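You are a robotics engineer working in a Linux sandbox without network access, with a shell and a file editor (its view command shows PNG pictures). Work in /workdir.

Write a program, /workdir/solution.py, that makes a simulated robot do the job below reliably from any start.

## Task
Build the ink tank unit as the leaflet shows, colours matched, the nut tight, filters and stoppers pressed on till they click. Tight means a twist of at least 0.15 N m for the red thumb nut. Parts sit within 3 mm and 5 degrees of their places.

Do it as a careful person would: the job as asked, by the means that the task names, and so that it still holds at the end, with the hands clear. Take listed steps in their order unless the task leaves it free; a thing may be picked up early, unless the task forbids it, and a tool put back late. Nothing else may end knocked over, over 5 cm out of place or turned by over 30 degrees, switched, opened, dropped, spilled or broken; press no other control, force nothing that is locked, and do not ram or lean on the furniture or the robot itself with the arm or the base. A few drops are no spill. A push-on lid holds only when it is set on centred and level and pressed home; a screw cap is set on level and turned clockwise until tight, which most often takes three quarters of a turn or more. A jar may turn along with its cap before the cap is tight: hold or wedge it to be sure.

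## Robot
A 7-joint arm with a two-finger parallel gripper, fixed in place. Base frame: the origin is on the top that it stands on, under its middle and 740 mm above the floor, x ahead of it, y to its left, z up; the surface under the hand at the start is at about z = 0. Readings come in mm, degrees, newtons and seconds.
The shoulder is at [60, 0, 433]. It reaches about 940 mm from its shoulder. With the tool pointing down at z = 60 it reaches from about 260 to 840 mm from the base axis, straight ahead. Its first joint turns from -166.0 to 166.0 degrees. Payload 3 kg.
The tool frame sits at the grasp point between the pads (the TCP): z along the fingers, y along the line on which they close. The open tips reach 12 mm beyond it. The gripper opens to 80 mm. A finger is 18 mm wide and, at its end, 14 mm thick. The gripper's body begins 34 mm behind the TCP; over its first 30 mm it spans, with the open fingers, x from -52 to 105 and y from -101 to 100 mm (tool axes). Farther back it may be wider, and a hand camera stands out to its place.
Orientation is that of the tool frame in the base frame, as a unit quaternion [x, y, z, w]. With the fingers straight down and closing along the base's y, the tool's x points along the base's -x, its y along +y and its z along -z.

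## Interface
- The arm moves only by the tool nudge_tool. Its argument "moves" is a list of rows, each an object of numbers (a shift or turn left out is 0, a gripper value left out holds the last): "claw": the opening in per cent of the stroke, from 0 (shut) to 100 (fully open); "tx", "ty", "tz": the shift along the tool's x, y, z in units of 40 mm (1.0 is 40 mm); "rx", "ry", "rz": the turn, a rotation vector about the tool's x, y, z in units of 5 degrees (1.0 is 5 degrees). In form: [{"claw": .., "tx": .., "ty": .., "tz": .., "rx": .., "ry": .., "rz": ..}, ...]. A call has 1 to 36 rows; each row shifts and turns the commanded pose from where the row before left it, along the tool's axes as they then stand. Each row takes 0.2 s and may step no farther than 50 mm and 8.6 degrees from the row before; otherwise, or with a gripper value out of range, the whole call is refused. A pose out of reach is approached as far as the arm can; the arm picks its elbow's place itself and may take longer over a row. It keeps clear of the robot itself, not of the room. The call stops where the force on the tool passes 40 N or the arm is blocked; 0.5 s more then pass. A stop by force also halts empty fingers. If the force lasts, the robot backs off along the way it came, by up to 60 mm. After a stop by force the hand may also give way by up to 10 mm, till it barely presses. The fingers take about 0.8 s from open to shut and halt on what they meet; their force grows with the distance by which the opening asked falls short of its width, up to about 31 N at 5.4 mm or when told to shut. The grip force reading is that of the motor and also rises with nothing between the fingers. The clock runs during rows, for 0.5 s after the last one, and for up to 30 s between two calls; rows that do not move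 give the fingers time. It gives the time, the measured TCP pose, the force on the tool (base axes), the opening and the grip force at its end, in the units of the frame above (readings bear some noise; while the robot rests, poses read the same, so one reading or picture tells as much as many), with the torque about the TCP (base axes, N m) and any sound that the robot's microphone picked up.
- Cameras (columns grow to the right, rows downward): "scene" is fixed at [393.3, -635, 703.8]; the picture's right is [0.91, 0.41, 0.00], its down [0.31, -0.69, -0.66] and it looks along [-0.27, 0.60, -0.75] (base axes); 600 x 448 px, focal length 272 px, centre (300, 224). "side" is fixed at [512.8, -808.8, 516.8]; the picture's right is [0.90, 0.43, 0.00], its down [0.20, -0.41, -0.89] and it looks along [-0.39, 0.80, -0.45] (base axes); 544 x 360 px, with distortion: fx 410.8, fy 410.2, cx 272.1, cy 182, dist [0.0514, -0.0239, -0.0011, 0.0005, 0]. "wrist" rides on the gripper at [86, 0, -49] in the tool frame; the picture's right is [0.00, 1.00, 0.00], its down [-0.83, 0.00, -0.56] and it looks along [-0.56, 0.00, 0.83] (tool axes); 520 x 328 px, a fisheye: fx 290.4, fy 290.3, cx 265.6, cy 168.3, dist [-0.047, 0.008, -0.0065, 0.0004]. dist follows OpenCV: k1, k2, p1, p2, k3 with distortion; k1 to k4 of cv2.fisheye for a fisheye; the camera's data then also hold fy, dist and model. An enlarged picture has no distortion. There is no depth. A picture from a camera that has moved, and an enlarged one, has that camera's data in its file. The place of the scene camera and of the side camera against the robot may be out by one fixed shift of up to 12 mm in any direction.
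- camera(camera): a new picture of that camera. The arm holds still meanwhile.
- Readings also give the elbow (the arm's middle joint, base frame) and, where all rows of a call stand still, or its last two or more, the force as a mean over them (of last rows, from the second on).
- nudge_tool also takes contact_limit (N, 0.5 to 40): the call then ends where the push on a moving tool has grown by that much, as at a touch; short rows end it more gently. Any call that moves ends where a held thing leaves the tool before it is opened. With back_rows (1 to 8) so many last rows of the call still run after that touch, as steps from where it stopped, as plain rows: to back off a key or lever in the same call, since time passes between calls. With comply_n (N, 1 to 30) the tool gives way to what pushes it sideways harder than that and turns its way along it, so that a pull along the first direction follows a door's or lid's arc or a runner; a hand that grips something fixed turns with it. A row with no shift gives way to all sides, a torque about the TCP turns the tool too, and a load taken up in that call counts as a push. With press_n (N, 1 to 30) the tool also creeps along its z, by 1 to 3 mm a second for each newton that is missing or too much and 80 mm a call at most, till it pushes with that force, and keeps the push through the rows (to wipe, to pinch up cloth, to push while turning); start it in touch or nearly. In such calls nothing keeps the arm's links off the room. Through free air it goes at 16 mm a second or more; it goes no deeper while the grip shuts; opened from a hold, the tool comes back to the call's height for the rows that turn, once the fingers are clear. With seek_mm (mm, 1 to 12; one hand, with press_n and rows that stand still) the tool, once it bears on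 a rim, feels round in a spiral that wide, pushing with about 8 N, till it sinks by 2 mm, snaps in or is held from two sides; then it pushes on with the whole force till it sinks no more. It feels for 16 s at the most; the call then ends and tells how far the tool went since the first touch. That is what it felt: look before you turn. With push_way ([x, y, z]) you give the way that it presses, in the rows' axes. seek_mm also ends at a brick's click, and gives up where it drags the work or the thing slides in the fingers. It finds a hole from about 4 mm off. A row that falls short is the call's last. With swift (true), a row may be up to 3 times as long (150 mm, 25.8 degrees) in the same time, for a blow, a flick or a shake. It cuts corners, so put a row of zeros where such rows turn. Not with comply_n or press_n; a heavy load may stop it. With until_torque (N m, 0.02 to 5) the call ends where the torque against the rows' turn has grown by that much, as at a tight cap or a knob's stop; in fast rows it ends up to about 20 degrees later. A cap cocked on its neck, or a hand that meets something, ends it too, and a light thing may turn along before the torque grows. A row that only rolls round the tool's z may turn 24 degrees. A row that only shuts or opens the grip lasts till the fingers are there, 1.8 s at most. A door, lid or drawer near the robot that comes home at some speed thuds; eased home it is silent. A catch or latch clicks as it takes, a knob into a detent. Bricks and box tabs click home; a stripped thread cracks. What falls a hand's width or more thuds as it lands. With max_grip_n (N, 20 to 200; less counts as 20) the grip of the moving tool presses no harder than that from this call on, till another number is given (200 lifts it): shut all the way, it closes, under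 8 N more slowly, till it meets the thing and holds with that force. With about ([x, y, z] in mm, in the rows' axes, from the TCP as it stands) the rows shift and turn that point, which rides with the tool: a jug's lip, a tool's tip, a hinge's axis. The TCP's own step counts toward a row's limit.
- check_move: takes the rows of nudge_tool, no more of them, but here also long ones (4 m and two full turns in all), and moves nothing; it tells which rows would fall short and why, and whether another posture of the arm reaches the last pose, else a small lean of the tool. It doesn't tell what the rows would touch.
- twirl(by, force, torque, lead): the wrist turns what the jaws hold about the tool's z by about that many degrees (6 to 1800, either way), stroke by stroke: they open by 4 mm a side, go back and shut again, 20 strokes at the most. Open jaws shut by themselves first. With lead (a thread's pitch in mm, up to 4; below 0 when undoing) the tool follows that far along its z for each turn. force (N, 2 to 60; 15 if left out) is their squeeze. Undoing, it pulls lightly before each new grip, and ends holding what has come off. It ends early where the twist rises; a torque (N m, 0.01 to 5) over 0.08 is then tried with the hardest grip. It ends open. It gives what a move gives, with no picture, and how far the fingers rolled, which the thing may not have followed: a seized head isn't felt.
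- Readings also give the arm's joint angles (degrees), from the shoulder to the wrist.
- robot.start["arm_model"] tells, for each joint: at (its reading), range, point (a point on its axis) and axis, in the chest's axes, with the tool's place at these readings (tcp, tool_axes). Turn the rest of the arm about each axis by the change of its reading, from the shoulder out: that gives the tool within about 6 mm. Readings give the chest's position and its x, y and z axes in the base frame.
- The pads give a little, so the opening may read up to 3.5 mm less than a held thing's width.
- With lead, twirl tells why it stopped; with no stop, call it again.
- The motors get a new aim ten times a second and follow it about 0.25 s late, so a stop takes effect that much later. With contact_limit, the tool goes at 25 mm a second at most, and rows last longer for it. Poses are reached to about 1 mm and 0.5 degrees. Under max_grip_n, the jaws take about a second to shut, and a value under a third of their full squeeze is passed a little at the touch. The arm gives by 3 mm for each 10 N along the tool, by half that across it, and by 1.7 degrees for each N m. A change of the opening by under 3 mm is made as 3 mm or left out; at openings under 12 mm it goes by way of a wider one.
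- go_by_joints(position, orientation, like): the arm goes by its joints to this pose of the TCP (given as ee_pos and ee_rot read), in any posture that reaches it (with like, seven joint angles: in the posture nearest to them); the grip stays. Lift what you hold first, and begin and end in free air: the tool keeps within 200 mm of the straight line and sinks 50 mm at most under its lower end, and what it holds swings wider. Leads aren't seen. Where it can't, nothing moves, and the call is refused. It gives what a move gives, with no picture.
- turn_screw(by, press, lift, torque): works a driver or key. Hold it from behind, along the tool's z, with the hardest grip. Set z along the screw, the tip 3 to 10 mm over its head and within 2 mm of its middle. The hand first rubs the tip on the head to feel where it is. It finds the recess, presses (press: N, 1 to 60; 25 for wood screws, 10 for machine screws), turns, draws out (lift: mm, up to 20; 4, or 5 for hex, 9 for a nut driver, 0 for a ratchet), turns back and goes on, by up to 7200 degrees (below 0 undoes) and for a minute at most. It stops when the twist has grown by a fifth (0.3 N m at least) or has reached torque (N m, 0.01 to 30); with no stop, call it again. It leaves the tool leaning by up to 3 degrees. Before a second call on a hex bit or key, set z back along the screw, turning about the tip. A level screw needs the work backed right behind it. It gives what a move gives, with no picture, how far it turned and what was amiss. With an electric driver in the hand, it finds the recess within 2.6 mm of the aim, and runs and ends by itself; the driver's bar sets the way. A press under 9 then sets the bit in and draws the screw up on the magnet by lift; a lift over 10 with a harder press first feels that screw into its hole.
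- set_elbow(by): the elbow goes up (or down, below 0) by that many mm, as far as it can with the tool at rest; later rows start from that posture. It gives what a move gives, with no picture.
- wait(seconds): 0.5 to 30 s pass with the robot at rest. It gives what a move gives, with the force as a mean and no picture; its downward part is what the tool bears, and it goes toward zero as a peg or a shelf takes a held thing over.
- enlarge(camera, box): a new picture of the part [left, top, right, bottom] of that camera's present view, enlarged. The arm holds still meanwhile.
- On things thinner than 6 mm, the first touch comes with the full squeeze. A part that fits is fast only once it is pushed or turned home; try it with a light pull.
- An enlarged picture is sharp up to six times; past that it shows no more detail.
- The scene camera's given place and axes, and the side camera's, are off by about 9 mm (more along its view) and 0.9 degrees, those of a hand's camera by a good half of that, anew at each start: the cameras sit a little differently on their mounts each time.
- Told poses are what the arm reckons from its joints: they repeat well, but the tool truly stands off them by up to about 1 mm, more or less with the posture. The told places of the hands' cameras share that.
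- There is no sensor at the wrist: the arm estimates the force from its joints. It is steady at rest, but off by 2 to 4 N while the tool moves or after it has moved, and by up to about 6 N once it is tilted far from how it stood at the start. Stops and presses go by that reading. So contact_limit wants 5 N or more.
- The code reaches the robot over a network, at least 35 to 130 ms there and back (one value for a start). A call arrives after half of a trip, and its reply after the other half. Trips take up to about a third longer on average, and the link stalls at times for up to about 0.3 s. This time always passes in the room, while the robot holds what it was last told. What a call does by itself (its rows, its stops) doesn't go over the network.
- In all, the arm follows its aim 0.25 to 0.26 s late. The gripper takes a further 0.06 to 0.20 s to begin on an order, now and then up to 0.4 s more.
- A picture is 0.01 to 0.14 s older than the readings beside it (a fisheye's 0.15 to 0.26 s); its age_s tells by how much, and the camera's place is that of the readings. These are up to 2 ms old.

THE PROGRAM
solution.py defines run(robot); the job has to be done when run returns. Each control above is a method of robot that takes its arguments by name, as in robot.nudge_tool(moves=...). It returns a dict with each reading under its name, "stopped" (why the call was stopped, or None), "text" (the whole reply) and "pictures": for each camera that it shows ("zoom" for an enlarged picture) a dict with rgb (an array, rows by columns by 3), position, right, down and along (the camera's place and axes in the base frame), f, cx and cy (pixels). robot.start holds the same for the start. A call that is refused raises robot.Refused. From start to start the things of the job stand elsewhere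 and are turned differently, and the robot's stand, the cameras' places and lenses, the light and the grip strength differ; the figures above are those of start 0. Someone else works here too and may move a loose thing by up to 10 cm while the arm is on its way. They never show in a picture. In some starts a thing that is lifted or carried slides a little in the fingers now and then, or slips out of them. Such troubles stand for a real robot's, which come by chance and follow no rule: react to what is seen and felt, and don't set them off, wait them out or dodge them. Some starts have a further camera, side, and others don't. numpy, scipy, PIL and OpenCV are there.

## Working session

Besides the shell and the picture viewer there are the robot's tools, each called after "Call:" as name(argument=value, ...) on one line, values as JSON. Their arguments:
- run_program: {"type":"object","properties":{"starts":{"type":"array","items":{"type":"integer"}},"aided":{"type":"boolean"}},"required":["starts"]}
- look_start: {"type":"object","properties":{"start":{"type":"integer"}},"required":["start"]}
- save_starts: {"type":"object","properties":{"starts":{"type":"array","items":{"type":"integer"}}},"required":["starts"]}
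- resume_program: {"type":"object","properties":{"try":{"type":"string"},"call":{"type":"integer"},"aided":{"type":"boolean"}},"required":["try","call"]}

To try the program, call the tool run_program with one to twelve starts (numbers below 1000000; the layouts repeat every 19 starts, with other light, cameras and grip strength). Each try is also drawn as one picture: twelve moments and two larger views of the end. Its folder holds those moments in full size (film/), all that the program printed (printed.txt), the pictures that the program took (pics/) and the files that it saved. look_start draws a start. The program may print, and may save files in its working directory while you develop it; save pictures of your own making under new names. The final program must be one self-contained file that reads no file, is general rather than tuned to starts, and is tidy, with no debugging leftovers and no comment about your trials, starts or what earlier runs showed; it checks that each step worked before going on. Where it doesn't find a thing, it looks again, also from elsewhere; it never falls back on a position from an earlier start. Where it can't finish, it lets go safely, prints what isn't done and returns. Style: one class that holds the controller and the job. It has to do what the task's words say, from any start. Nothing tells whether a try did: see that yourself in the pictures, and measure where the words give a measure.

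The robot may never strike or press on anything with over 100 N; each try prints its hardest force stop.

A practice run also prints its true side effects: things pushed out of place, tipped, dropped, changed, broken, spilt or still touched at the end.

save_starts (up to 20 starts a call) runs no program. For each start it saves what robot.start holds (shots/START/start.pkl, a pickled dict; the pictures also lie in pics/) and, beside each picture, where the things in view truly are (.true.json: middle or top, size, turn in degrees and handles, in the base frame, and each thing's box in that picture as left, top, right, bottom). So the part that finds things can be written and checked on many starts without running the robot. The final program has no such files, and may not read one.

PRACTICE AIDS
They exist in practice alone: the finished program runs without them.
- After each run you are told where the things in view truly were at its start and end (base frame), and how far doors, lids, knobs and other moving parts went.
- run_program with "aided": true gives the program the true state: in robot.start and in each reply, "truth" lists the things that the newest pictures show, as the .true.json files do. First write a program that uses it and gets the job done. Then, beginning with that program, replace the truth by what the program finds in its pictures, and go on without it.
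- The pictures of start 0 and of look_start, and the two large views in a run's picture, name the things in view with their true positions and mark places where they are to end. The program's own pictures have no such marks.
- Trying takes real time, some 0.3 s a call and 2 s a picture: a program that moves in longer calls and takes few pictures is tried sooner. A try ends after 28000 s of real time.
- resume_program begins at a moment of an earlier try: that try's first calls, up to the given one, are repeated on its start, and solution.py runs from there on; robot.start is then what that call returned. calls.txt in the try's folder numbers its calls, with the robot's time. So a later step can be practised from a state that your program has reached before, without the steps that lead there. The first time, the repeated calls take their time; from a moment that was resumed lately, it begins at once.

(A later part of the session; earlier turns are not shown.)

```bash
cd /workdir && cut -c1-260 runs/017_start4/log.txt | head -170
```

```text
fingers [-0.1  1.2  4.6 -0.   0.   0. ]
  sight0 get_bearings holder ['0.84/10.7', '0.26/-3.4', '0.16/-5.4'] [397.  264.7  15.4] axis [ 0. -0.  1.] err [-3.  -1.3 -0.1] 6.8s
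  sight1 get_bearings leaflet ['0.89/5.3', '0.22/-2.0', '0.16/-2.5'] [397.3 491.6  -2.7] axis [0. 0. 1.]  6.5s
  fit2 get_bearings holder share 0.87 ev 12.5 moved [ 2.4 -0.  -0. ] [ 0.   0.  -0.2] err [-0.6 -1.4 -0.2]
  fit3 get_bearings holder share 0.87 ev 16.8 moved [-0.1  1.1  0.2] [0.1 0.1 0.2] err [-0.7 -0.3 -0. ]
  fit4 get_bearings holder share 0.87 ev 20.2 moved [ 0.2 -0.2  0.2] [-0.   0.  -0.1] err [-0.4 -0.5 -0. ]
  fit5 get_bearings holder share 0.86 ev 23.0 moved [-0.1  0.3  0.3] [0.  0.  0.1] err [-0.5 -0.2  0.1]
  fit6 get_bearings holder share 0.86 ev 25.2 moved [ 0.2 -0.2  0.3] [-0.1 -0.1  0. ] err [-0.4 -0.3  0.1]
  sight7 survey cyan tank ['0.79/6.3', '0.79/6.3', '0.58/3.0'] [209.7 268.4  42.4] axis [ 0. -0.  1.] err [-0.3 -0.6 -1.6] 1.4s
  sight8 survey magenta tank ['0.75/5.2', '0.75/5.1', '0.59/2.9'] [436.3 372.6  35.5] axis [-0.  0.  1.] err [ 0.3 -1.4 -2.5] 1.5s
  sight9 survey yellow tank ['0.85/6.2', '0.85/6.2', '0.65/3.5'] [209.2 194.4  42.2] axis [ 0. -0.  1.] err [-0.7 -0.6 -1.8] 1.5s
  sight10 survey black tank ['0.82/5.7', '0.81/5.5', '0.66/3.8'] [331.  381.   35.6] axis [-0.  0.  1.] err [-1.  -1.  -2.4] 12.6s
  sight11 survey thumb nut ['0.88/5.2'] [637.4 297.2  10.9] axis [-0. -0.  1.] err [-0.6 -0.8 -3.1] 0.2s
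  sight12 survey cyan filter ['0.75/3.4', '0.43/0.3', '0.29/-1.0'] [738.3 295.9  12.8] axis [0.3 0.9 0.1] err [ 0.2 -1.6 -2.2] 0.6s
  sight13 survey magenta filter ['0.76/3.3', '0.40/-0.0', '0.38/-0.2'] [749.8 382.5  11.6] axis [-0.1 -1.  -0. ] err [-0.1 -1.  -3.4] 0.8s
  sight14 survey yellow filter ['0.65/2.3', '0.38/-0.2', '0.37/-0.3'] [408.5 446.4   6.8] axis [-0.5 -0.9 -0. ] err [-0.3 -1.1 -2.2] 1.0s
  sight15 survey black filter ['0.75/3.2', '0.64/0.9', '0.63/0.9'] [713.6 341.9  11.5] axis [-1.   0.2  0. ] err [ 0.1 -1.2 -3.5] 6.5s
  sight16 survey cyan stopper ['0.72/2.1', '0.70/2.1', '0.65/1.9'] [745.5 245.   13.2] axis [-0.2 -0.  -1. ] err [-0.2 -4.   0.4] 0.3s
  sight17 survey magenta stopper ['0.85/3.3', '0.54/1.0', '0.52/0.8'] [603.1  72.7   6.2] axis [ 0.5 -0.9  0. ] err [-0.5 -1.1 -1.8] 0.4s
  sight18 survey yellow stopper ['0.72/3.2', '0.59/1.8', '0.58/1.7'] [685.1 178.3  12. ] axis [ 0.8  0.6 -0. ] err [ 0.1 -1.4 -1.9] 0.6s
  sight19 survey black stopper ['0.72/3.4', '0.64/1.2', '0.61/1.0'] [688.7 234.8  11.8] axis [-0.1  1.  -0. ] err [-0.2 -1.5 -2.2] 5.2s
  sight20 survey clamp bar ['0.88/7.3', '0.74/5.3', '0.66/3.4'] [ 90.6 285.7  17. ] axis [ 0. -0.  1.] err [ 0.6 -0.3 -2. ] 7.0s
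== cyan tank call 51 t 82 cpu 56
  sight21 examine cyan tank ['0.83/9.6', '0.82/9.5', '0.68/6.1'] [210.1 268.4  42.9] axis [ 0. -0.  1.] err [ 0.1 -0.6 -1.1] 1.4s
  fit22 examine cyan tank share 0.76 ev 8.2 moved [ 0.1 -0.2 -0. ] [0.  0.  0.2] err [ 0.2 -0.8 -0.2]
  fit23 watch_tanks magenta tank share 0.80 ev 1.7 moved [-0.3  0.6 -0.8] [0.1 0.  0.5] err [-0.  -0.8 -3.4]
  fit24 watch_tanks yellow tank share 0.79 ev 4.3 moved [0.3 0.1 0.7] [0.5 0.  0.1] err [-0.4 -0.6 -1.1]
  fit25 watch_tanks black tank share 0.86 ev 4.2 moved [ 0.7  0.4 -0.2] [0.1 0.7 0.8] err [-0.2 -0.6 -2.7]
  take26 cost 5.7 w 50 tool z [-0.0, -0.0, -1.0] at [210.2 268.2  80.6] part in hand [-0.  -0.  74.3] 0.1s
  fit27 pick cyan tank share 0.74 ev 5.0 moved [-1.3  0.5 -0. ] [-0.   0.  -0.2] err [-1.1 -0.3 -0.2]
   #66 nudge_tool {'contact_limit': 7.0} [209.3 268.6  79.7] F [-1.3  0.2  2.1] gap 58.1 joints allow a turn about the tool's z of: [320.0, -170.0]
  lower left -0.9
   #67 nudge_tool {} [209.3 268.6  79.7] F [-1.1  0.2  2.7] gap 49.6 mean force: [-1.38, 0.14, 2.43] | joints allow a turn about the tool's z of: [320.0, -170.0]
  fit28 check_grip cyan tank share 0.83 ev 6.6 moved [-0.2  0.4 -1.2] [ 0.2 -1.1 -0.2] err [-0.9 -0.2 -0.8]
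  fit29 sight_unit holder share 0.91 ev 10.5 moved [ 0.  -0.2  0.2] [-0.  0.  0.] err [-0.3 -0.5  0.2]
   #78 nudge_tool {'contact_limit': 7.0} [322.8 265.2 106.3] F [-0.2  0.3  1.8] gap 49.6 joints allow a turn about the tool's z of: [310.0, -120.0]
  lower left 0.5
   #79 nudge_tool {'contact_limit': 7.0} [322.4 265.7  84.5] F [ 0.1 -0.4  2.3] gap 49.6 joints allow a turn about the tool's z of: [310.0, -120.0]
  lower left -0.0
  set_on left -1.0
  fit30 sight_unit holder share 0.90 ev 8.8 moved [-0.1  0.3  0.2] [-0.  0. -0.] err [-0.4 -0.1  0.4]
  fit31 height_on_seat cyan tank share 0.85 ev 7.0 moved [-0.4 -0.2 -1.9] [ 0.2 -0.7  0.4] err [-0.7 -0.4 -1.4]
  fit32 height_on_seat cyan tank share 0.84 ev 7.0 moved [-0.4 -0.1 -5. ] [ 0.2 -0.8  0.2] err [-0.7 -0.4 -1.4]
  fit33 height_on_seat cyan tank share 0.27 ev -2.0 moved [-1.5 -0.1 -4.2] [ 1.  -6.5 -1. ] err [-2.2 -0.4  2.3]
  fit34 height_on_seat cyan tank share 0.31 ev -1.3 moved [-1.2  0.1 -5.9] [ 0.5 -5.7 -1. ] err [-1.8 -0.2  3.6]
  height -1.9349908988977873
== magenta tank call 83 t 158 cpu 58
  sight35 examine magenta tank ['0.86/10.4', '0.86/10.3', '0.71/6.7'] [436.1 373.1  36.6] axis [-0. -0.  1.] err [ 0.1 -0.9 -1.4] 1.5s
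  fit36 examine magenta tank share 0.78 ev 8.5 moved [-0.2 -0.3 -0. ] [ 0. -0.  0.] err [-0.1 -1.1 -0.2]
  fit37 watch_tanks black tank share 0.85 ev 5.1 moved [ 1.1  1.  -0.4] [0.  0.3 0.4] err [ 0.1 -0.  -2.8]
  take38 cost 2.5 w 50 tool z [0.0, 0.0, -1.0] at [435.9 372.9  74.6] part in hand [-0.   0.  74.3] 0.3s
  fit39 pick magenta tank share 0.73 ev 5.0 moved [ 0.8  0.8 -0. ] [ 0.  -0.   0.4] err [ 0.7 -0.3 -0.2]
   #97 nudge_tool {'contact_limit': 7.0} [436.4 373.9  74.4] F [-0.5  0.9 -0.2] gap 58.5 joints allow a turn about the tool's z of: [190.0, -220.0]
  lower left -0.2
   #98 nudge_tool {} [436.8 374.   75.1] F [-1.1  0.4  1.1] gap 49.2 mean force: [-1.13, 0.91, 0.62] | joints allow a turn about the tool's z of: [190.0, -220.0]
  fit40 check_grip magenta tank share 0.86 ev 6.9 moved [ 0.   0.1 -1.7] [-0.1 -0.8 -0.5] err [-1.1  0.1 -0.8]
  fit41 sight_unit holder share 0.89 ev 10.1 moved [ 0.1 -0.3  0. ] [-0.  0. -0.] err [-0.3 -0.4  0.4]
   #109 nudge_tool {'contact_limit': 7.0} [367.5 265.4 107.2] F [0.6 0.7 1.1] gap 49.2 joints allow a turn about the tool's z of: [310.0, -120.0]
  lower left -0.1
   #110 nudge_tool {'contact_limit': 7.0} [367.6 265.6  85.9] F [-1.   0.4  1.3] gap 49.2 joints allow a turn about the tool's z of: [310.0, -120.0]
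  lower left -0.1
  set_on left -1.1
  fit42 sight_unit holder share 0.85 ev 8.5 moved [ 0.1 -0.1  0.1] [-0. -0. -0.] err [-0.2 -0.4  0.6]
  fit43 height_on_seat magenta tank share 0.89 ev 7.6 moved [-0.3 -0.3 -1.5] [0.1 0.8 0.2] err [-0.4 -0.7 -0.8]
  fit44 height_on_seat magenta tank share 0.82 ev 6.5 moved [-0.3 -0.2 -4.5] [0.2 0.1 0.3] err [-0.5 -0.7 -0.9]
  fit45 height_on_seat magenta tank share 0.37 ev -0.5 moved [-0.9 -0.3 -3.9] [ 0.4 -3.6  0.1] err [-1.4 -0.7  2.8]
  fit46 height_on_seat magenta tank share 0.34 ev -0.9 moved [-1.4 -0.2 -7. ] [-0.3 -6.4 -0.4] err [-2.1 -0.6  2.6]
  height -1.4528320982056862
== yellow tank call 114 t 202 cpu 62
  sight47 examine yellow tank ['0.79/8.6', '0.79/8.5', '0.60/4.7'] [210.1 194.7  42. ] axis [-0. -0.  1.] err [ 0.1 -0.3 -2. ] 1.4s
  fit48 examine yellow tank share 0.71 ev 6.7 moved [-0.5  0.4 -0. ] [-0.   0.   0.3] err [-0.4  0.1 -0.2]
  fit49 watch_tanks black tank share 0.00 ev -0.0 moved [0. 0. 0.] [-0. -0. -0.] err [-1.  -1.  -2.4]
  take50 cost 4.4 w 50 tool z [-0.69, -0.01, -0.72] at [211.9 195.1  74.7] part in hand [-45.8  -0.   50.8] 0.3s
  fit51 pick yellow tank share 0.64 ev 3.6 moved [-0.9 -0.4 -0. ] [-0.  -0.  -0.3] err [-1.3 -0.3 -0.2]
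   #136 nudge_tool {'contact_limit': 7.0} [210.7 193.9  74.7] F [0.2 0.8 2.2] gap 58.1 joints allow a turn about the tool's z of: [130.0, -280.0]
  lower left 0.0
   #137 nudge_tool {} [210.7 193.9  74.7] F [0.  0.9 2.2] gap 50.0 mean force: [0.17, 0.84, 2.22] | joints allow a turn about the tool's z of: [130.0, -280.0]
  fit52 check_grip yellow tank share 0.80 ev 5.3 moved [ 0.4 -0.  -1.2] [ 0.1  0.  -0.2] err [-0.8 -1.2 -1.4]
  fit53 sight_unit holder share 0.73 ev 5.5 moved [-0.8 -0.4 -0.5] [ 0.   0.  -0.1] err [-1.  -0.8  0.1]
   #148 nudge_tool {'contact_limit': 7.0} [432.7 265.2 100.3] F [0.1 0.2 1.7] gap 50.0 joints allow a turn about the tool's z of: [130.0, -270.0]
  lower left -0.1
   #149 nudge_tool {'contact_limit': 7.0} [432.3 265.   78.8] F [0.5 2.  0.3] gap 50.0 joints allow a turn about the tool's z of: [120.0, -270.0]
  lower left -0.3
  set_on left -1.3
  fit54 sight_unit holder share 0.70 ev 6.0 moved [ 0.3 -0.1 -0.5] [0.1 0.  0.1] err [-0.7 -1.  -0.4]
  fit55 height_on_seat yellow tank share 0.73 ev 5.4 moved [-0.4 -0.1 -0.3] [ 0.2 -0.1 -0. ] err [-1.1 -1.  -0.8]
  fit56 height_on_seat yellow tank share 0.74 ev 5.5 moved [-0.5 -0.  -2.9] [ 0.4 -0.2  0. ] err [-1.2 -1.  -0.4]
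  fit57 height_on_seat yellow tank share 0.72 ev 5.3 moved [-0.5 -0.1 -6.1] [ 0.2 -0.1  0. ] err [-1.2 -1.  -0.6]
  fit58 height_on_seat yellow tank share 0.65 ev 4.2 moved [-1.  -0.2 -9.1] [0.1 1.4 0.4] err [-1.6 -1.1 -0.6]
  height 0.06172324947109331
== black tank call 153 t 260 cpu 65
  sight59 examine black tank ['0.84/9.6', '0.84/9.5', '0.67/6.1'] [331.5 381.   36.2] axis [0. 0. 1.] err [-0.5 -1.  -1.8] 1.3s
  fit60 examine black tank share 0.72 ev 6.9 moved [-0.6  0.1 -0. ] [-0.  -0.  -0.1] err [-1.1 -0.8 -0.2]
  take61 cost 2.3 w 50 tool z [-0.0, -0.0, -1.0] at [330.9 381.2  69.6] part in hand [ 0.   0.  69.3] 0.2s
  fit62 pick black tank share 0.60 ev 3.0 moved [-0.7  0.2 -0. ] [-0.   0.  -0.4] err [-1.8 -0.7 -0.2]
   #165 nudge_tool {'contact_limit': 7.0} [330.4 380.6  69.7] F [0.5 0.4 2.5] gap 58.1 joints allow a turn about the tool's z of: [300.0, -120.0]
  lower left 0.1
   #166 nudge_tool {} [330.4 380.5  69.7] F [0.6 0.3 2.4] gap 49.6 mean force: [0.52, 0.36, 2.5] | joints allow a turn about the tool's z of: [300.0, -120.0]
  fit63 check_grip black tank share 0.90 ev 7.4 moved [-1.5 -0.4 -1. ] [0.  0.8 0.2] err [ 0.5 -1.1 -1.1]
  fit64 sight_unit holder share 0.70 ev 6.2 moved [ 0.3 -0.3 -0.7] [ 0. -0.  0.] err [-0.4 -1.2 -1.1]
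   #177 nudge_tool {'contact_limit': 7.0} [479.6 264.7  99.6] F [-0.9  0.8  1.3] gap 49.6 joints allow a turn about the tool's z of: [130.0, -290.0]
  lower left -0.4
   #178 nudge_tool {'contact_limit': 7.0} [478.6 264.6  79.9] F [1.7 1.9 4.2] gap 49.6 joints allow a turn about the tool's z of: [130.0, -290.0]
  lower left 1.2
  set_on left 0.2
  fit65 sight_unit holder share 0.68 ev 5.2 moved [ 0.4 -0.1 -0.3] [-0.  -0.   0.1] err [-0.  -1.3 -1.4]
  fit66 height_on_seat black tank share 0.86 ev 6.8 moved [-0.1 -0.4 -0.2] [ 0.1  0.4 -0.1] err [ 0.7 -0.3 -1.8]
  fit67 height_on_seat black tank share 0.86 ev 6.9 moved [-0.1 -0.4 -3.2] [ 0.1  0.5 -0.1] err [ 0.7 -0.3 -1.8]
  fit68 height_on_seat black tank share 0.87 ev 7.0 moved [-0.1 -0.4 -6.2] [ 0.1  0.6 -0.1] err [ 0.7 -0.3 -1.8]
  fit69 height_on_seat black tank share 0.30 ev -1.4 moved [ 1.  -1.  -5.7] [0.5 2.9 0.6] err [ 1.9 -1.   1.7]
  height -0.23693857308108512
== clamp bar call 182 t 304 cpu 68
  sight70 examine clamp bar ['0.90/7.4', '0.14/-3.9', '0.13/-4.4'] [ 89.8 285.8  17.7] axis [0. 0. 1.] err [-0.2 -0.2 -1.3] 0.4s
  fit71 examine clamp bar share 0.90 ev 7.4 moved [ 0.1 -0.1  0. ] [-0.  0. -0.] err [-0.1 -0.3 -1.3]
  take72 cost 4.3 w 13 tool z [0.0, -0.0, -1.0] at [ 89.9 285.7  22. ] part in hand [-0.  -0.   4.3] 0.1s
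  fit73 pick clamp bar share 0.83 ev 5.1 moved [ 0.2 -0.5  0. ] [-0.   0.   0.1] err [ 0.1 -0.7 -1.3]
   #195 nudge_tool {'contact_limit': 7.0} [ 89.6 285.3  22.2] F [-0.4  0.9  2.9] gap 20.7 joints allow a turn about the tool's z of: [30.0, -30.0]
  lower left 0.2
   #196 nudge_tool {} [ 89.6 285.1  22.2] F [-0.4  0.2  5.7] gap 12.9 mean force: [-0.41, 0.58, 3.33] | joints allow a turn about the tool's z of: [30.0, -30.0]
  fit74 check_grip clamp bar share 0.82 ev 3.5 moved [-0.1 -0.5  1.1] [ 0.2  0.4 -0.5] err [ 0.3 -0.4 -1.2]
  fit75 sight_unit holder share 0.76 ev 6.0 moved [-0.5  0.   0.3] [-0.   0.  -0.2] err [-0.5 -1.2 -1.1]
   #208 nudge_tool {'contact_limit': 7.0} [399.7 265.3 111.8] F [-0.5  1.1  1.5] gap 12.9 joints allow a turn about the tool's z of: [130.0, -300.0]
  lower left 0.1
   #209 nudge_tool {'contact_limit': 7.0} [399.9 265.1  93.1] F [-1.1  0.3  2.3] gap 12.9 joints allow a turn about the tool's z of: [130.0, -300.0]
  lower left 0.4
  set_on left -0.6
  fit76 sight_unit holder share 0.75 ev 6.7 moved [ 0.2  0.2 -0.3] [0. 0. 0.] err [-0.3 -1.  -1.4]
  fit77 height_on_seat clamp bar share 0.94 ev 6.3 moved [-0.1 -0.2  0.5] [ 0.1  0.4 -0.1] err [ 0.6 -0.2 -0.4]
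  fit78 height_on_seat clamp bar share 0.94 ev 6.3 moved [-0.2 -0.2 -2.4] [ 0.1  0.4 -0.1] err [ 0.6 -0.2 -0.3]
  fit79 height_on_seat clamp bar share 0.92 ev 6.1 moved [-0.1 -0.2 -5.2] [ 0.1  0.3 -0.1] err [ 0.7 -0.2 -0.1]
  fit80 height_on_seat clamp bar share 0.91 ev 6.0 moved [-0.  -0.2 -7.9] [ 0.1  0.1 -0.1] err [ 0.7 -0.2  0.2]
  height 0.5116661769428248
== thumb nut call 213 t 359 cpu 70
  sight81 examine thumb nut ['0.73/4.4', '0.27/-1.7', '0.23/-2.1'] [637.4 297.5  13.4] axis [ 0. -0.  1.] err [-0.6 -0.5 -0.6] 0.3s
  fit82 examine thumb nut share 0.76 ev 4.9 moved [ 0.2 -0.1 -0. ] [ 0.  -0.   2.8] err [-0.4 -0.7 -0.2]
  take83 cost 2.1 w 25 tool z [0.0, 0.0, -1.0] at [637.6 297.3  20.9] part in hand [-0.  -0.  14.6] 0.8s
  fit84 pick thumb nut share 0.77 ev 3.6 moved [-0.1 -0.5 -0. ] [ 0.  -0.   4.7] err [-0.5 -1.2 -0.2]
  RECOVER the thumb nut is no longer where it was
== thumb nut call 226 t 379 cpu 72
  sight85 examine thumb nut ['0.84/6.1', '0.38/-0.3', '0.34/-0.8'] [638.  297.1  13.5] axis [ 0. -0.  1.] err [-0.  -0.9 -0.5] 0.5s
  fit86 examine thumb nut share 0.80 ev 5.7 moved [-0.  -0.2 -0. ] [ 0.   0.  -3.6] err [-0.  -1.  -0.2]
  take87 cost 2.1 w 25 tool z [0.0, 0.0, -1.0] at [638.  297.   20.9] part in hand [-0.   0.  14.6] 0.9s
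  fit88 pick thumb nut share 0.80 ev 3.8 moved [ 0.2 -0.2 -0. ] [ 0.  0. -4.] err [ 0.1 -1.3 -0.2]
  RECOVER the thumb nut is no longer where it was
== thumb nut call 238 t 396 cpu 73
  sight89 examine thumb nut ['0.78/5.1', '0.28/-1.6', '0.25/-2.0'] [637.5 297.5  13.3] axis [-0.  0.  1.] err [-0.5 -0.5 -0.7] 0.3s
  fit90 examine thumb nut share 0.78 ev 5.2 moved [-0.  0. -0.] [-0.  -0.   0.4] err [-0.5 -0.5 -0.2]
  take91 cost 2.1 w 25 tool z [0.0, 0.0, -1.0] at [637.5 297.5  20.9] part in hand [ 0.  -0.  14.6] 0.8s
  fit92 pick thumb nut share 0.81 ev 3.9 moved [ 0.5 -0.6 -0. ] [ 0.  -0.  -2.7] err [-0.  -1.1 -0.2]
  RECOVER the thumb nut is no longer where it was
== thumb nut call 250 t 414 cpu 75
  sight93 examine thumb nut ['0.84/6.2', '0.39/-0.2', '0.34/-0.8'] [638.  297.2  13.6] axis [ 0. -0.  1.] err [-0.  -0.8 -0.4] 0.4s
  fit94 examine thumb nut share 0.81 ev 5.7 moved [-0.  -0.1 -0. ] [0.  0.  2.7] err [-0.  -0.9 -0.2]
  take95 cost 2.1 w 25 tool z [0.0, 0.0, -1.0] at [638.  297.1  20.9] part in hand [-0.   0.  14.6] 0.8s
  fit96 pick thumb nut share 0.80 ev 3.8 moved [-0.  -0.4  0. ] [ 0. -0. -2.] err [-0.1 -1.3 -0.2]
   #262 nudge_tool {'contact_limit': 7.0} [638.1 296.5  20.8] F [-0.6  1.   2.1] gap 32.9 joints allow a turn about the tool's z of: [200.0, -190.0]
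  lower left -0.1
   #263 nudge_tool {} [638.2 296.5  20.8] F [-1.7  0.2  3. ] gap 24.1 mean force: [-1.36, 0.54, 2.73] | joints allow a turn about the tool's z of: [200.0, -190.0]
  fit97 check_grip thumb nut share 0.84 ev 4.6 moved [-1.   0.9 -1.4] [1.  1.6 0. ] err [ 0.3 -0.1 -0.6]
  fit98 sight_unit holder share 0.67 ev 7.0 moved [-0.3  0.2  0. ] [ 0.1 -0.  -0. ] err [-0.6 -0.8 -1.4]
   #273 nudge_tool {'contact_limit': 7.0} [401.4 263.4 119.9] F [ 0.  -0.7  2. ] gap 24.1 joints allow a turn about the tool's z of: [280.0, -140.0] | stopped in row 9: the force on the tool changed by as much as was asked; the commanded pose now lies on the r
  lower left 2.0
   #274 nudge_tool {'press_n': 6.0, 'seek_mm': 3} [400.9 264.6 115.5] F [-1.2 -0.4  2.4] gap 24.1 mean force: [-1.28, -0.29, 7.02] | joints allow a turn about the tool's z of: [280.0, -140.0] | the tool went since the first touch: [-0.8, 1.1, -4.3] | stopped i
  set_on left 5.6
   #275 twirl {'by': 1080} [399.4 265.3 113.7] F [-2.4  1.8  0.8] gap 38.5 mean force: [-2.28, 1.83, 0.84] | strokes: 7
   #276 twirl {'by': 1080} [399.6 265.1 112.2] F [-0.9  0.3 -0.7] gap 37.4 mean force: [-1.09, 0.47, -0.68] | strokes: 6
   #277 twirl {'by': 1080} [399.5 265.1 111.8] F [-0.6  0.1 -0.5] gap 37.0 mean force: [-0.52, 0.09, -0.47] | strokes: 3 | stopped: the twist at the wrist rose to the torque asked for
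  fit99 sight_unit holder share 0.67 ev 6.1 moved [-0.2 -0.4 -0.1] [0. 0. 0.] err [-0.9 -1.3 -1.5]
  fit100 height_on_seat thumb nut share 0.80 ev 4.4 moved [-0.3  0.4  0.6] [-1.  -3.  -0.1] err [-1.1 -1.   0.1]
  fit101 height_on_seat thumb nut share 0.79 ev 4.4 moved [-0.4  0.4 -2.3] [-1.  -2.9  0. ] err [-1.1 -1.   0.2]
```

View /workdir/runs/017_start4/film.png

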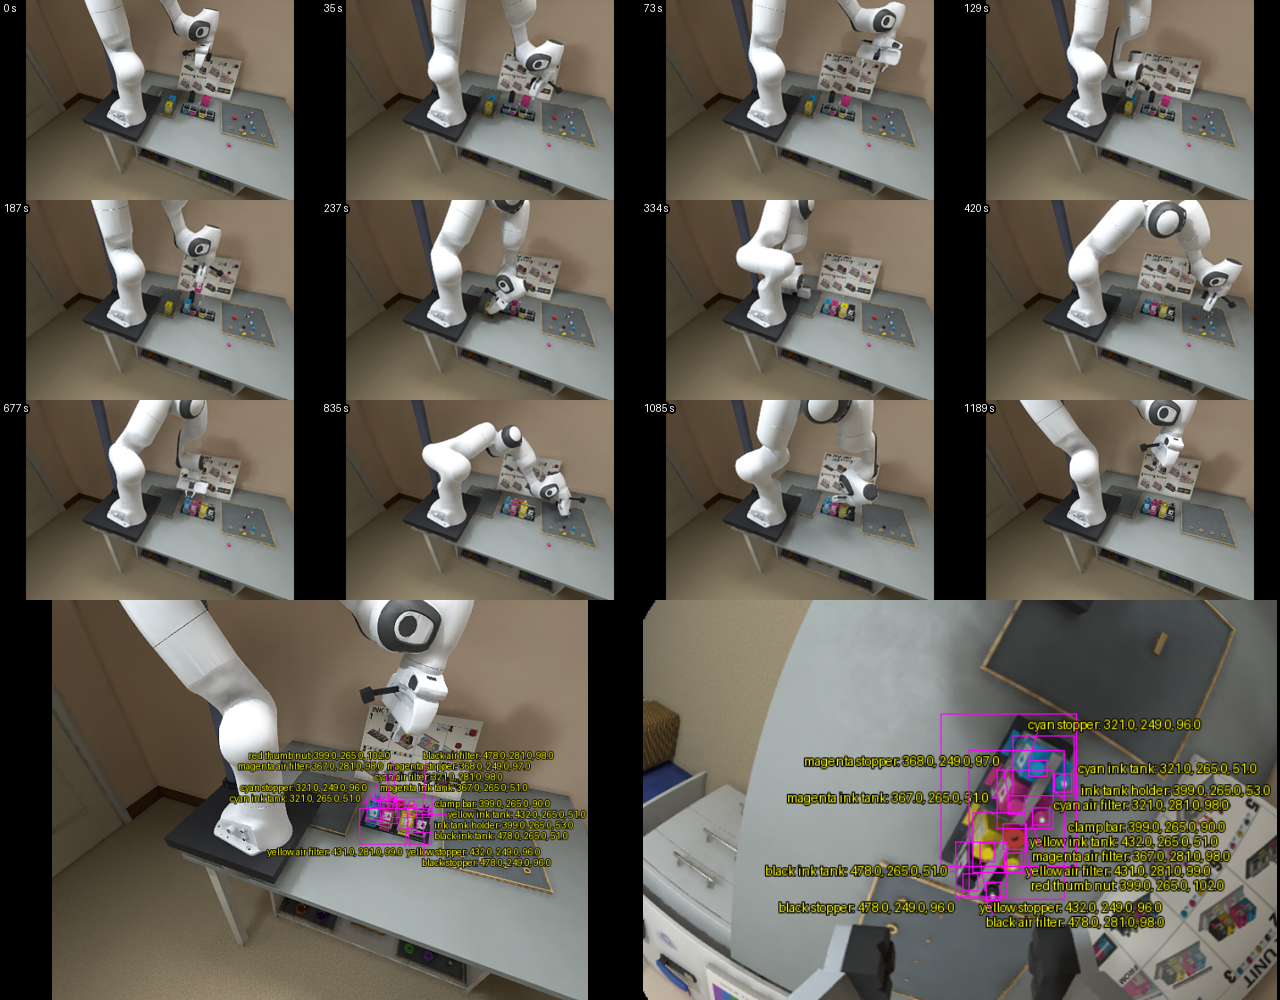

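```bash
cd /workdir && wc -l src/*.py && cat src/a_head.py src/b_shapes.py
```

```text
  180 src/a_head.py
  200 src/b_shapes.py
  265 src/c_motion.py
   50 src/d_look.py
  194 src/e_sight.py
  138 src/f_find.py
  189 src/g_plan.py
  253 src/h_job.py
 1469 total
"""Builds the ink tank unit: tanks, clamp bar, thumb nut, air filters, stoppers.

Lengths are in mm, angles in degrees, poses are 4 x 4 matrices in the base frame.
"""
from functools import lru_cache
from itertools import product
from types import SimpleNamespace

import cv2
import numpy as np
from scipy.spatial import ConvexHull
from scipy.spatial.transform import Rotation

COLOURS = ("cyan", "magenta", "yellow", "black")
HUES = {"magenta": -4.0, "red": 38.0, "wood": 66.0, "yellow": 85.0, "cyan": 217.0}

# The unit, in the holder's frame: x along the row of bays, y to the back, z up from the table.
BAY_X = dict(zip(COLOURS, (-77.8, -32.0, 32.0, 77.8)))
BAY_HALF, BAY_WALL, BAY_FLOOR, BAY_RIM = (20.5, 25.6), (2.5, 2.9), 10.0, 32.3
POST_TOP, STUD_TOP, THREAD_PITCH = 80.5, 105.0, 1.0
TANK_HALF, TANK_HEIGHT, TANK_ROUND, PORT_HEIGHT = (20.0, 25.0), 75.0, 2.0, 8.0
PORT_Y = {"stopper": -16.0, "filter": 16.0}
BAR_HALF, BAR_HOLE = (100.0, 6.5, 5.0), 3.7
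LEAFLET_WIDTH, LEAFLET_RUN, LEAFLET_TOP, LEAFLET_DEPTH = 420.0, 135.0, 265.0, 193.0
TABLE, TRAY_FLOOR, WOOD_TOP = 0.3, 6.3, 15.0

# Turned parts, from their lower end up: radius, foot, top, chamfer at the foot and at the top.
TURNED = {
    "stopper": ((4.7, 0.0, 6.5, 1.2, 0.0), (8.0, 6.5, 19.5, 0.3, 1.5)),
    "filter": ((6.2, 0.0, 9.0, 0.5, 0.0), (8.5, 9.0, 19.0, 1.0, 1.0), (2.8, 19.0, 25.0, 0.0, 0.3)),
    "nut": ((12.3, 0.0, 15.0, 0.6, 0.6),),
}
MIDDLE = {"stopper": 11.0, "filter": 13.0, "nut": 7.5, "tank": 37.5, "holder": 15.0,
          "bar": 0.0, "leaflet": 0.0, "fingers": 0.0}

# For the search in pictures: its step for each kind of thing, and the points that it goes by if not the middle.
GRAIN = {"stopper": 2.0, "filter": 2.0, "nut": 2.5, "bar": 3.0, "holder": 3.0, "tank": 4.0,
         "leaflet": 10.0, "fingers": 1.5}
ANCHOR = {"holder": (BAY_X["magenta"], -36.0, 8.0), "leaflet": (0.0, 0.0, 0.0)}

# For a close look at each kind of thing: the camera's distance and the picture's span.
CLOSE_UP = {"stopper": (210, 90), "filter": (210, 90), "nut": (210, 90), "tank": (250, 170), "bar": (270, 270),
            "holder": (300, 290)}
# The share of an outline that must show for a thing to count as seen, and the half size of the chart of the table.
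SEEN, CHART = 0.5, 800

# For each kind of part: the heights along it at which the pads may take it, how far above its seat
# it first meets the unit, and the height above its seat from which it is sighted in.
GRIP_AT = {"stopper": (13, 15, 17, 19), "filter": (14, 16, 18, 20), "nut": (11.3,), "tank": (66, 71), "bar": (1,)}
ENTRY = {"stopper": 6.5, "filter": 8.0, "nut": 10.0, "tank": 22.3, "bar": 20.0}
HOVER = {"stopper": 35.0, "filter": 35.0, "nut": 40.0, "tank": 100.0, "bar": 55.0}

# Pushes in newtons, and the nut's twist in newton metres.
TOUCH, TIGHT = 7.0, 0.25
PRESS = {"stopper": 28.0, "filter": 28.0, "nut": 6.0, "tank": 12.0, "bar": 10.0}

# The hand, in the tool's frame.
PAD_Z, FINGER_TIP, CAMERA_SLANT = 3.3, 11.8, 34.0
PITCHES = (-26, -14, 0, 14, 28, 38, 44, 48, 52)
SLACK, RELEASE, APPROACH, SIGHT_GAP = 8.0, 4.0, 40.0, 40.0


def pose(shift=(0, 0, 0), turn=(0, 0, 0)):
    """A pose from a shift and a rotation vector."""
    matrix = np.eye(4)
    matrix[:3, :3] = Rotation.from_rotvec(turn, degrees=True).as_matrix()
    matrix[:3, 3] = shift
    return matrix


def turn_of(matrix):
    """The rotation vector of a pose or of a stack of poses."""
    return Rotation.from_matrix(matrix[..., :3, :3]).as_rotvec(degrees=True)


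def carry(matrix, points):
    """Points given in a pose's frame, in the frame that the pose is given in."""
    return np.asarray(points, float) @ matrix[:3, :3].T + matrix[:3, 3]


def unit(vector):
    vector = np.asarray(vector, float)
    return vector / (np.linalg.norm(vector, axis=-1, keepdims=True) + 1e-12)


def heading(vector):
    return np.degrees(np.arctan2(vector[1], vector[0]))


def raised(matrix, by):
    return pose((0, 0, by)) @ matrix


def swung(matrix, start, end, about):
    """The pose turned about a point by the least turn that takes one direction to another."""
    axis = np.cross(start, end)
    angle = np.degrees(np.arctan2(np.linalg.norm(axis), np.dot(start, end)))
    return pose(about, angle * unit(axis)) @ pose(-np.asarray(about)) @ matrix


def spun(matrix, step):
    """The pose turned about its own z by all multiples of the step."""
    return np.array([matrix @ pose(turn=(0, 0, angle)) for angle in range(0, 360, step)])


def hand_pose(place, yaw, pitch=0.0, roll=0.0):
    """The tool pointing down with its camera trailing the heading yaw; pitch raises the camera."""
    return (pose(place, (0, 0, yaw)) @ pose(turn=(0, 180 + pitch, 0)) @ pose(turn=(roll, 0, 0)))


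def turns(axis, angles):
    """Rotation matrices about one axis, for an array of angles."""
    skew, angles = np.cross(np.eye(3), axis), np.radians(angles)[..., None, None]
    return np.eye(3) + np.sin(angles) * skew + (1 - np.cos(angles)) * (skew @ skew)


def turned(matrices, vectors):
    return (matrices @ np.asarray(vectors)[..., None])[..., 0]


def angle_about(axis, start, end):
    """The turn about the axis that takes start towards end."""
    return np.degrees(np.arctan2(np.cross(start, end) @ axis, np.sum(start * end, -1) - (start @ axis) * (end @ axis)))


def two_angles(outer, inner, start, end, branch):
    """The turns about two square axes that take start to end (nan: none); branch is 1 or -1."""
    a, b = (end @ outer)[..., None], (start @ inner)[..., None]
    left = np.sum(start * start, -1, keepdims=True) - a * a - b * b
    between = a * outer + b * inner + branch * np.sqrt(np.where(left < -0.01, np.nan, np.abs(left))) * np.cross(outer, inner)
    return angle_about(outer, between, end), angle_about(inner, start, between)


def box(low, high, frame=None, pad=0.0):
    """A box as its middle's pose and its half sizes."""
    low, high = np.array(low, float), np.array(high, float)
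    middle = pose((low + high) / 2)
    return (middle if frame is None else frame @ middle), np.abs(high - low) / 2 + pad


def drum(radius, foot, top, frame=None, pad=0.0):
    """Four boxes that together make an eight-sided prism round a cylinder."""
    frame = np.eye(4) if frame is None else frame
    radius += pad
    return [box((-radius, -0.414 * radius, foot - pad), (radius, 0.414 * radius, top + pad),
                frame @ pose(turn=(0, 0, angle))) for angle in (0, 45, 90, 135)]


def corners(boxes):
    signs = np.array([(x, y, z) for x in (-1, 1) for y in (-1, 1) for z in (-1, 1)])
    return np.vstack([carry(frame, signs * half) for frame, half in boxes])


def box_gaps(frames, halves, others, most=40.0):
    """Least gap, up to `most`, between each of N sets of moving boxes and the other boxes."""
    gaps = np.full(len(frames), most)
    if not others or not len(frames):
        return gaps
    if len(frames) > 32:
        return np.concatenate([box_gaps(part, halves, others, most) for part in np.array_split(frames, 2)])
    fixed, sizes = np.array([b[0] for b in others]), np.array([b[1] for b in others])
    spans = np.einsum("naij,aj->nai", np.abs(frames[..., :3, :3]), halves) + most
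    extents = np.einsum("bij,bj->bi", np.abs(fixed[:, :3, :3]), sizes)
    middles = frames[..., :3, 3]
    near = np.all((fixed[:, :3, 3] - extents < (middles + spans).max(axis=(0, 1)))
                  & (fixed[:, :3, 3] + extents > (middles - spans).min(axis=(0, 1))), axis=1)
    fixed, sizes, extents = fixed[near], sizes[near], extents[near]
    offset = middles[:, :, None] - fixed[:, :3, 3]
    n, a, b = np.nonzero(np.all(np.abs(offset) < spans[:, :, None] + extents, axis=3))
    offset = np.einsum("pji,pj->pi", fixed[b, :3, :3], offset[n, a, b])
    own = np.einsum("pji,pjk->pki", fixed[b, :3, :3], frames[n, a, :3, :3])
    square = np.broadcast_to(np.eye(3), own.shape)
    crossed = np.cross(square[:, :, None], own[:, None]).reshape(-1, 9, 3)
    axes = unit(np.concatenate([square, own, crossed], axis=1))
    apart = (np.abs(axes @ offset[..., None]) - np.abs(axes) @ sizes[b][..., None]
             - np.abs(axes @ own.transpose(0, 2, 1)) @ halves[a][..., None])[..., 0]
    apart[np.linalg.norm(axes, axis=2) < 0.5] = -np.inf
    np.minimum.at(gaps, n, apart.max(axis=1, initial=-np.inf))
    return gaps



def hidden(eye, points, boxes):
    """Which points lie in or behind one of the boxes, seen from the eye."""
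    frames, halves = np.array([b[0] for b in boxes]), np.array([b[1] for b in boxes])
    start = np.einsum("bji,bj->bi", frames[:, :3, :3], eye - frames[:, :3, 3])[:, None]
    rays = (points - eye) @ frames[:, :3, :3] + 1e-9
    low, high = (-halves[:, None] - start) / rays, (halves[:, None] - start) / rays
    enter, leave = np.minimum(low, high).max(axis=2), np.maximum(low, high).min(axis=2)
    return np.any((0 < enter) & (enter < np.minimum(leave, 1)), axis=0)


def pierced(eye, points, planes, depth):
    """Which rays from the eye through the points enter a convex solid before `depth` times their length."""
    rates = (points - eye) @ planes[:, :3].T + 1e-9
    cuts = -(planes[:, :3] @ eye + planes[:, 3] + 0.1) / rates
    return np.where(rates < 0, cuts, 0).max(axis=1) < np.where(rates > 0, cuts, depth).min(axis=1).clip(max=depth)


def ring(radius, height, y=0.0):
    angles = np.radians(np.arange(0, 360, 15))
    return np.column_stack([radius * np.cos(angles), y + radius * np.sin(angles), np.full(24, height)])


def solid(tone, points):
    """A convex piece of a thing that shows in a tone."""
    points = np.array(list(points), float)
    return SimpleNamespace(tone=tone, points=points, planes=np.unique(ConvexHull(points).equations.round(5), axis=0))


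def patch(tone, points, facing):
    """A flat piece that shows from one side."""
    return SimpleNamespace(tone=tone, points=np.array(list(points), float), planes=None, facing=unit(facing))


def lathed(tone, radius, foot, top, lower=0.0, upper=0.0, y=0.0):
    return solid(tone, np.vstack([ring(radius - lower, foot, y), ring(radius, foot + lower, y),
                                  ring(radius, top - upper, y), ring(radius - upper, top, y)]))


def rounded(tone, half, height, radius):
    """A block with rounded edges."""
    signs = np.array(list(product((-1, 1), repeat=3)))
    core = signs * (np.array((*half, height / 2)) - radius) + (0, 0, height / 2)
    return solid(tone, (core[:, None] + signs[:, None] * radius * unit(signs[1:] > 0)).reshape(-1, 3))


@lru_cache(maxsize=None)
def pieces(kind, colour):
    """What a thing looks like."""
    up, front = (0, 0, 1), (0, -1, 0)
    if kind == "nut":
        return [lathed(colour, *TURNED[kind][0]), patch("dark", ring(3, 15), up), patch("dark", ring(3, 0), (0, 0, -1))]
    if kind in TURNED:
        tones = ("white", colour, "white") if kind == "filter" else (colour, colour)
        return [lathed(tone, *part) for tone, part in zip(tones, TURNED[kind])]
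    if kind == "bar":
        x, y, z = BAR_HALF
        return [patch("white", product((0.5 - x, x - 0.5), (0.1 - y, y - 0.1), [z]), up), patch("dark", ring(BAR_HOLE, z), up)]
    if kind == "fingers":
        x, back, tip, inner = 8.65, -4.5, 10.7, SIGHT_GAP / 2
        return [part for side in (-1, 1) for part in (
            patch("black", product([x], (side * inner, side * (inner + 9.33)), (back, tip)), (1, 0, 0)),
            patch("white", product([x], (side * (inner + 9.33), side * (inner + 14.2)), (back, tip)), (1, 0, 0)),
            patch("black", product((-x, x), (side * inner, side * (inner + 8.2)), [back]), (0, 0, -1)))]
    if kind == "leaflet":
        edges = ((0, 2), (LEAFLET_RUN, LEAFLET_TOP))
        return [patch("white", [(side * LEAFLET_WIDTH / 2, *edge) for side in (-1, 1) for edge in edges],
                      (0, -LEAFLET_TOP, LEAFLET_RUN))]
    if kind == "tank":
        top = TANK_HEIGHT + PORT_HEIGHT
        return [rounded(colour, TANK_HALF, TANK_HEIGHT, TANK_ROUND),
                patch("edge", product(*((0.5 - half, half - 0.5) for half in TANK_HALF), [TANK_HEIGHT - 0.5]), up),
                lathed("edge", 7.5, TANK_HEIGHT, top, 0, 0.5, PORT_Y["stopper"]),
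                lathed("edge", 3.0, TANK_HEIGHT, top, 0, 0.7, PORT_Y["filter"]),
                patch("dark", ring(4.9, top, PORT_Y["stopper"]), up),
                patch("white", product((-13, 13), [-TANK_HALF[1] - 0.1], (33, 68)), front)]
    x, y = np.add(BAY_HALF, BAY_WALL)
    found = [rounded("black", (115, 45), 8, 1.5),
             lathed("dark", 5, 8, POST_TOP), lathed("dark", 3, POST_TOP, STUD_TOP, 0, 1)]
    for side in (-1, 1):
        ends = side * (BAY_X["yellow"] - x), side * (BAY_X["black"] + x)
        found += [solid(None, product(ends, (-y, y), (8, BAY_RIM))), patch("white", product(ends, (-y, y), [BAY_RIM]), up)]
    for tone, middle in BAY_X.items():
        found.append(patch("dark", product(middle + BAY_HALF[0] * np.array((-1, 1)), (-BAY_HALF[1], BAY_HALF[1]), [BAY_RIM]), up))
        found.append(patch(tone, product((middle - 17, middle + 17), [-y - 0.2], (14, 27)), front))
        if tone in HUES:
            found.append(patch(tone, product((middle - 17, middle + 17), (-41, -30.7), [8.3]), up))
    return found


def chroma(logs):
    """The colour of pixels, given by the logarithms of red, green and blue, as complex numbers."""
    return logs @ np.array([0.707 + 0.408j, -0.707 + 0.408j, -0.816j], np.complex64)


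def toned(logs, tone):
    """How strongly pixels show a tone."""
    if tone in HUES:
        along = chroma(logs) * np.exp(-1j * np.radians(HUES[tone])).astype(np.complex64)
        return 0.5 * np.maximum(along.real - 2 * np.abs(along.imag), 0)
    return logs @ np.full(3, 1 / 3 if tone == "white" else -1 / 3, np.float32)


def eye_of(picture):
    """A picture's camera as a pose: x to the right, y down, z along the view."""
    eye = pose(picture["position"])
    eye[:3, :3] = Rotation.from_matrix(np.array([picture[key] for key in ("right", "down", "along")]).T).as_matrix()
    return eye


def project(view, points):
    """Pixels and depths of points."""
    local = (points - view.eye[:3, 3]) @ view.eye[:3, :3]
    return view.centre + view.f * local[..., :2] / np.maximum(local[..., 2:], 1), local[..., 2]


def on_plane(view, pixels, height):
    """The points at a height that pixels show."""
    rays = (pixels - view.centre) @ view.eye[:3, :2].T + view.f * view.eye[:3, 2]
    return view.eye[:3, 3] + rays * (height - view.eye[2, 3]) / np.minimum(rays[..., 2:], -1)


def in_picture(view, pixels, margin=4):
    return np.all((pixels >= margin) & (pixels < np.array(view.logs.shape[1::-1]) - margin), axis=-1)


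def outline(view, thing, frame, spacing):
    """Points on the contours that a thing shows at a pose: places, pixels, outward normals and tones."""
    eye, parts = carry(np.linalg.inv(frame), view.eye[:3, 3]), pieces(thing.kind, thing.colour)
    places, normals, tones = [np.zeros((0, 3))], [np.zeros((0, 2))], []
    for part in parts:
        if part.tone is None or part.planes is None and unit(eye - part.points.mean(axis=0)) @ part.facing < 0.17:
            continue
        pixels, depths = project(view, carry(frame, part.points))
        if depths.min() < 2:
            continue
        loop = cv2.convexHull(pixels.astype(np.float32), returnPoints=False)[:, 0]
        sides = part.points[np.roll(loop, -1)] - part.points[loop]
        lengths = np.linalg.norm(pixels[np.roll(loop, -1)] - pixels[loop], axis=1) * depths.mean() / view.f + 1e-9
        count = int(np.clip(lengths.sum() / spacing, 10, 150))
        along = (np.arange(count) + 0.5) / count * lengths.sum()
        side = np.searchsorted(np.cumsum(lengths), along)
        points = part.points[loop[side]] + sides[side] * (1 - (np.cumsum(lengths)[side] - along) / lengths[side])[:, None]
        keep = np.ones(count, bool)
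        for other in parts:
            if other is not part and other.planes is not None:
                keep &= ~pierced(eye, points, other.planes, 9.0 if other.tone == part.tone in COLOURS else 1.0)
        places.append(carry(frame, points[keep]))
        normals.append(unit(pixels[np.roll(loop, -1)] - pixels[loop])[side[keep], ::-1] * (1, -1))
        tones += [part.tone] * keep.sum()
    places = np.vstack(places)
    return SimpleNamespace(places=places, pixels=project(view, places)[0], normals=np.vstack(normals), tones=np.array(tones, str))


def contrasts(view, contour, shifts, width):
    """How well the tones inside and outside a contour agree with the picture, for each shift of it (-1 to 1)."""
    total, weight = np.zeros(len(shifts), np.float32), 1e-6
    for tone in set(contour.tones):
        key = tone, int(round(2 * np.log2(width)))
        if key not in view.blurred:
            image = toned(view.logs, tone)
            if tone in ("black", "white"):
                image = image - 1.5 * np.maximum(np.abs(chroma(view.logs)) - 0.2, 0)
            image = cv2.GaussianBlur(image, (0, 0), width / 2.5)
            view.blurred[key] = np.pad(image, 1, constant_values=np.nan)
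        image, some = view.blurred[key], contour.tones == tone
        sides = []
        for way in (-width, width):
            grid = (shifts[:, None] + contour.pixels[some] + way * contour.normals[some] + 1.5).astype(np.int32)
            sides.append(image[grid[..., 1].clip(0, image.shape[0] - 1), grid[..., 0].clip(0, image.shape[1] - 1)])
        step = np.nan_to_num(sides[0] - sides[1])
        step = np.abs(step) if tone == "edge" else step
        total += np.mean(step / (np.abs(step) + 0.1), axis=1) * np.sqrt(some.sum())
        weight += np.sqrt(some.sum())
    return total / weight


def edges(view, contour, reach):
    """For each contour point, how far out along its normal the best edge of its tone lies, and its strength (0 to 1)."""
    steps = np.arange(-np.ceil(reach) - 3, np.ceil(reach) + 3.1, 0.5)
    grid = contour.pixels[:, None] + steps[:, None] * contour.normals[:, None]
    sideways = contour.normals[:, None, ::-1] * (1.5, -1.5)
    logs = sum(cv2.remap(view.logs, (grid + way * sideways).astype(np.float32), None, cv2.INTER_LINEAR,
                         borderMode=cv2.BORDER_REPLICATE) for way in (-1, 0, 1)) / 3
    slopes, steps = np.zeros((len(grid), len(steps) - 4)), steps[2:-2]
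    for tone in set(contour.tones):
        some = contour.tones == tone
        profile = toned(logs[some], tone)
        slope = profile[:, :-4] - profile[:, 4:]
        slopes[some] = slope if tone in HUES else np.maximum(slope, -slope if tone == "edge" else -0.4 * slope)
    peaks = np.where((slopes > 0.02) & (slopes >= np.roll(slopes, 1, 1)) & (slopes > np.roll(slopes, -1, 1)), slopes, 0)
    neutral = np.isin(contour.tones, ("black", "white"))
    peaks[neutral] *= np.abs(chroma(logs[neutral, :-4])) < 0.45
    each = np.arange(len(grid))
    best = np.argmax(np.sqrt(peaks) * np.exp(-0.5 * (steps / reach) ** 2) * (np.abs(steps) <= reach), axis=1)
    changes = np.exp(logs[:, :-4]) - np.exp(logs[:, 4:])
    weights = np.maximum(np.sum(changes * changes[each, best][:, None], axis=2), 1e-6) ** 3
    weights *= np.abs(steps - steps[best, None]) <= 2.5
    return weights @ steps / weights.sum(axis=1), np.minimum(peaks[each, best] / 0.06, 1)
```

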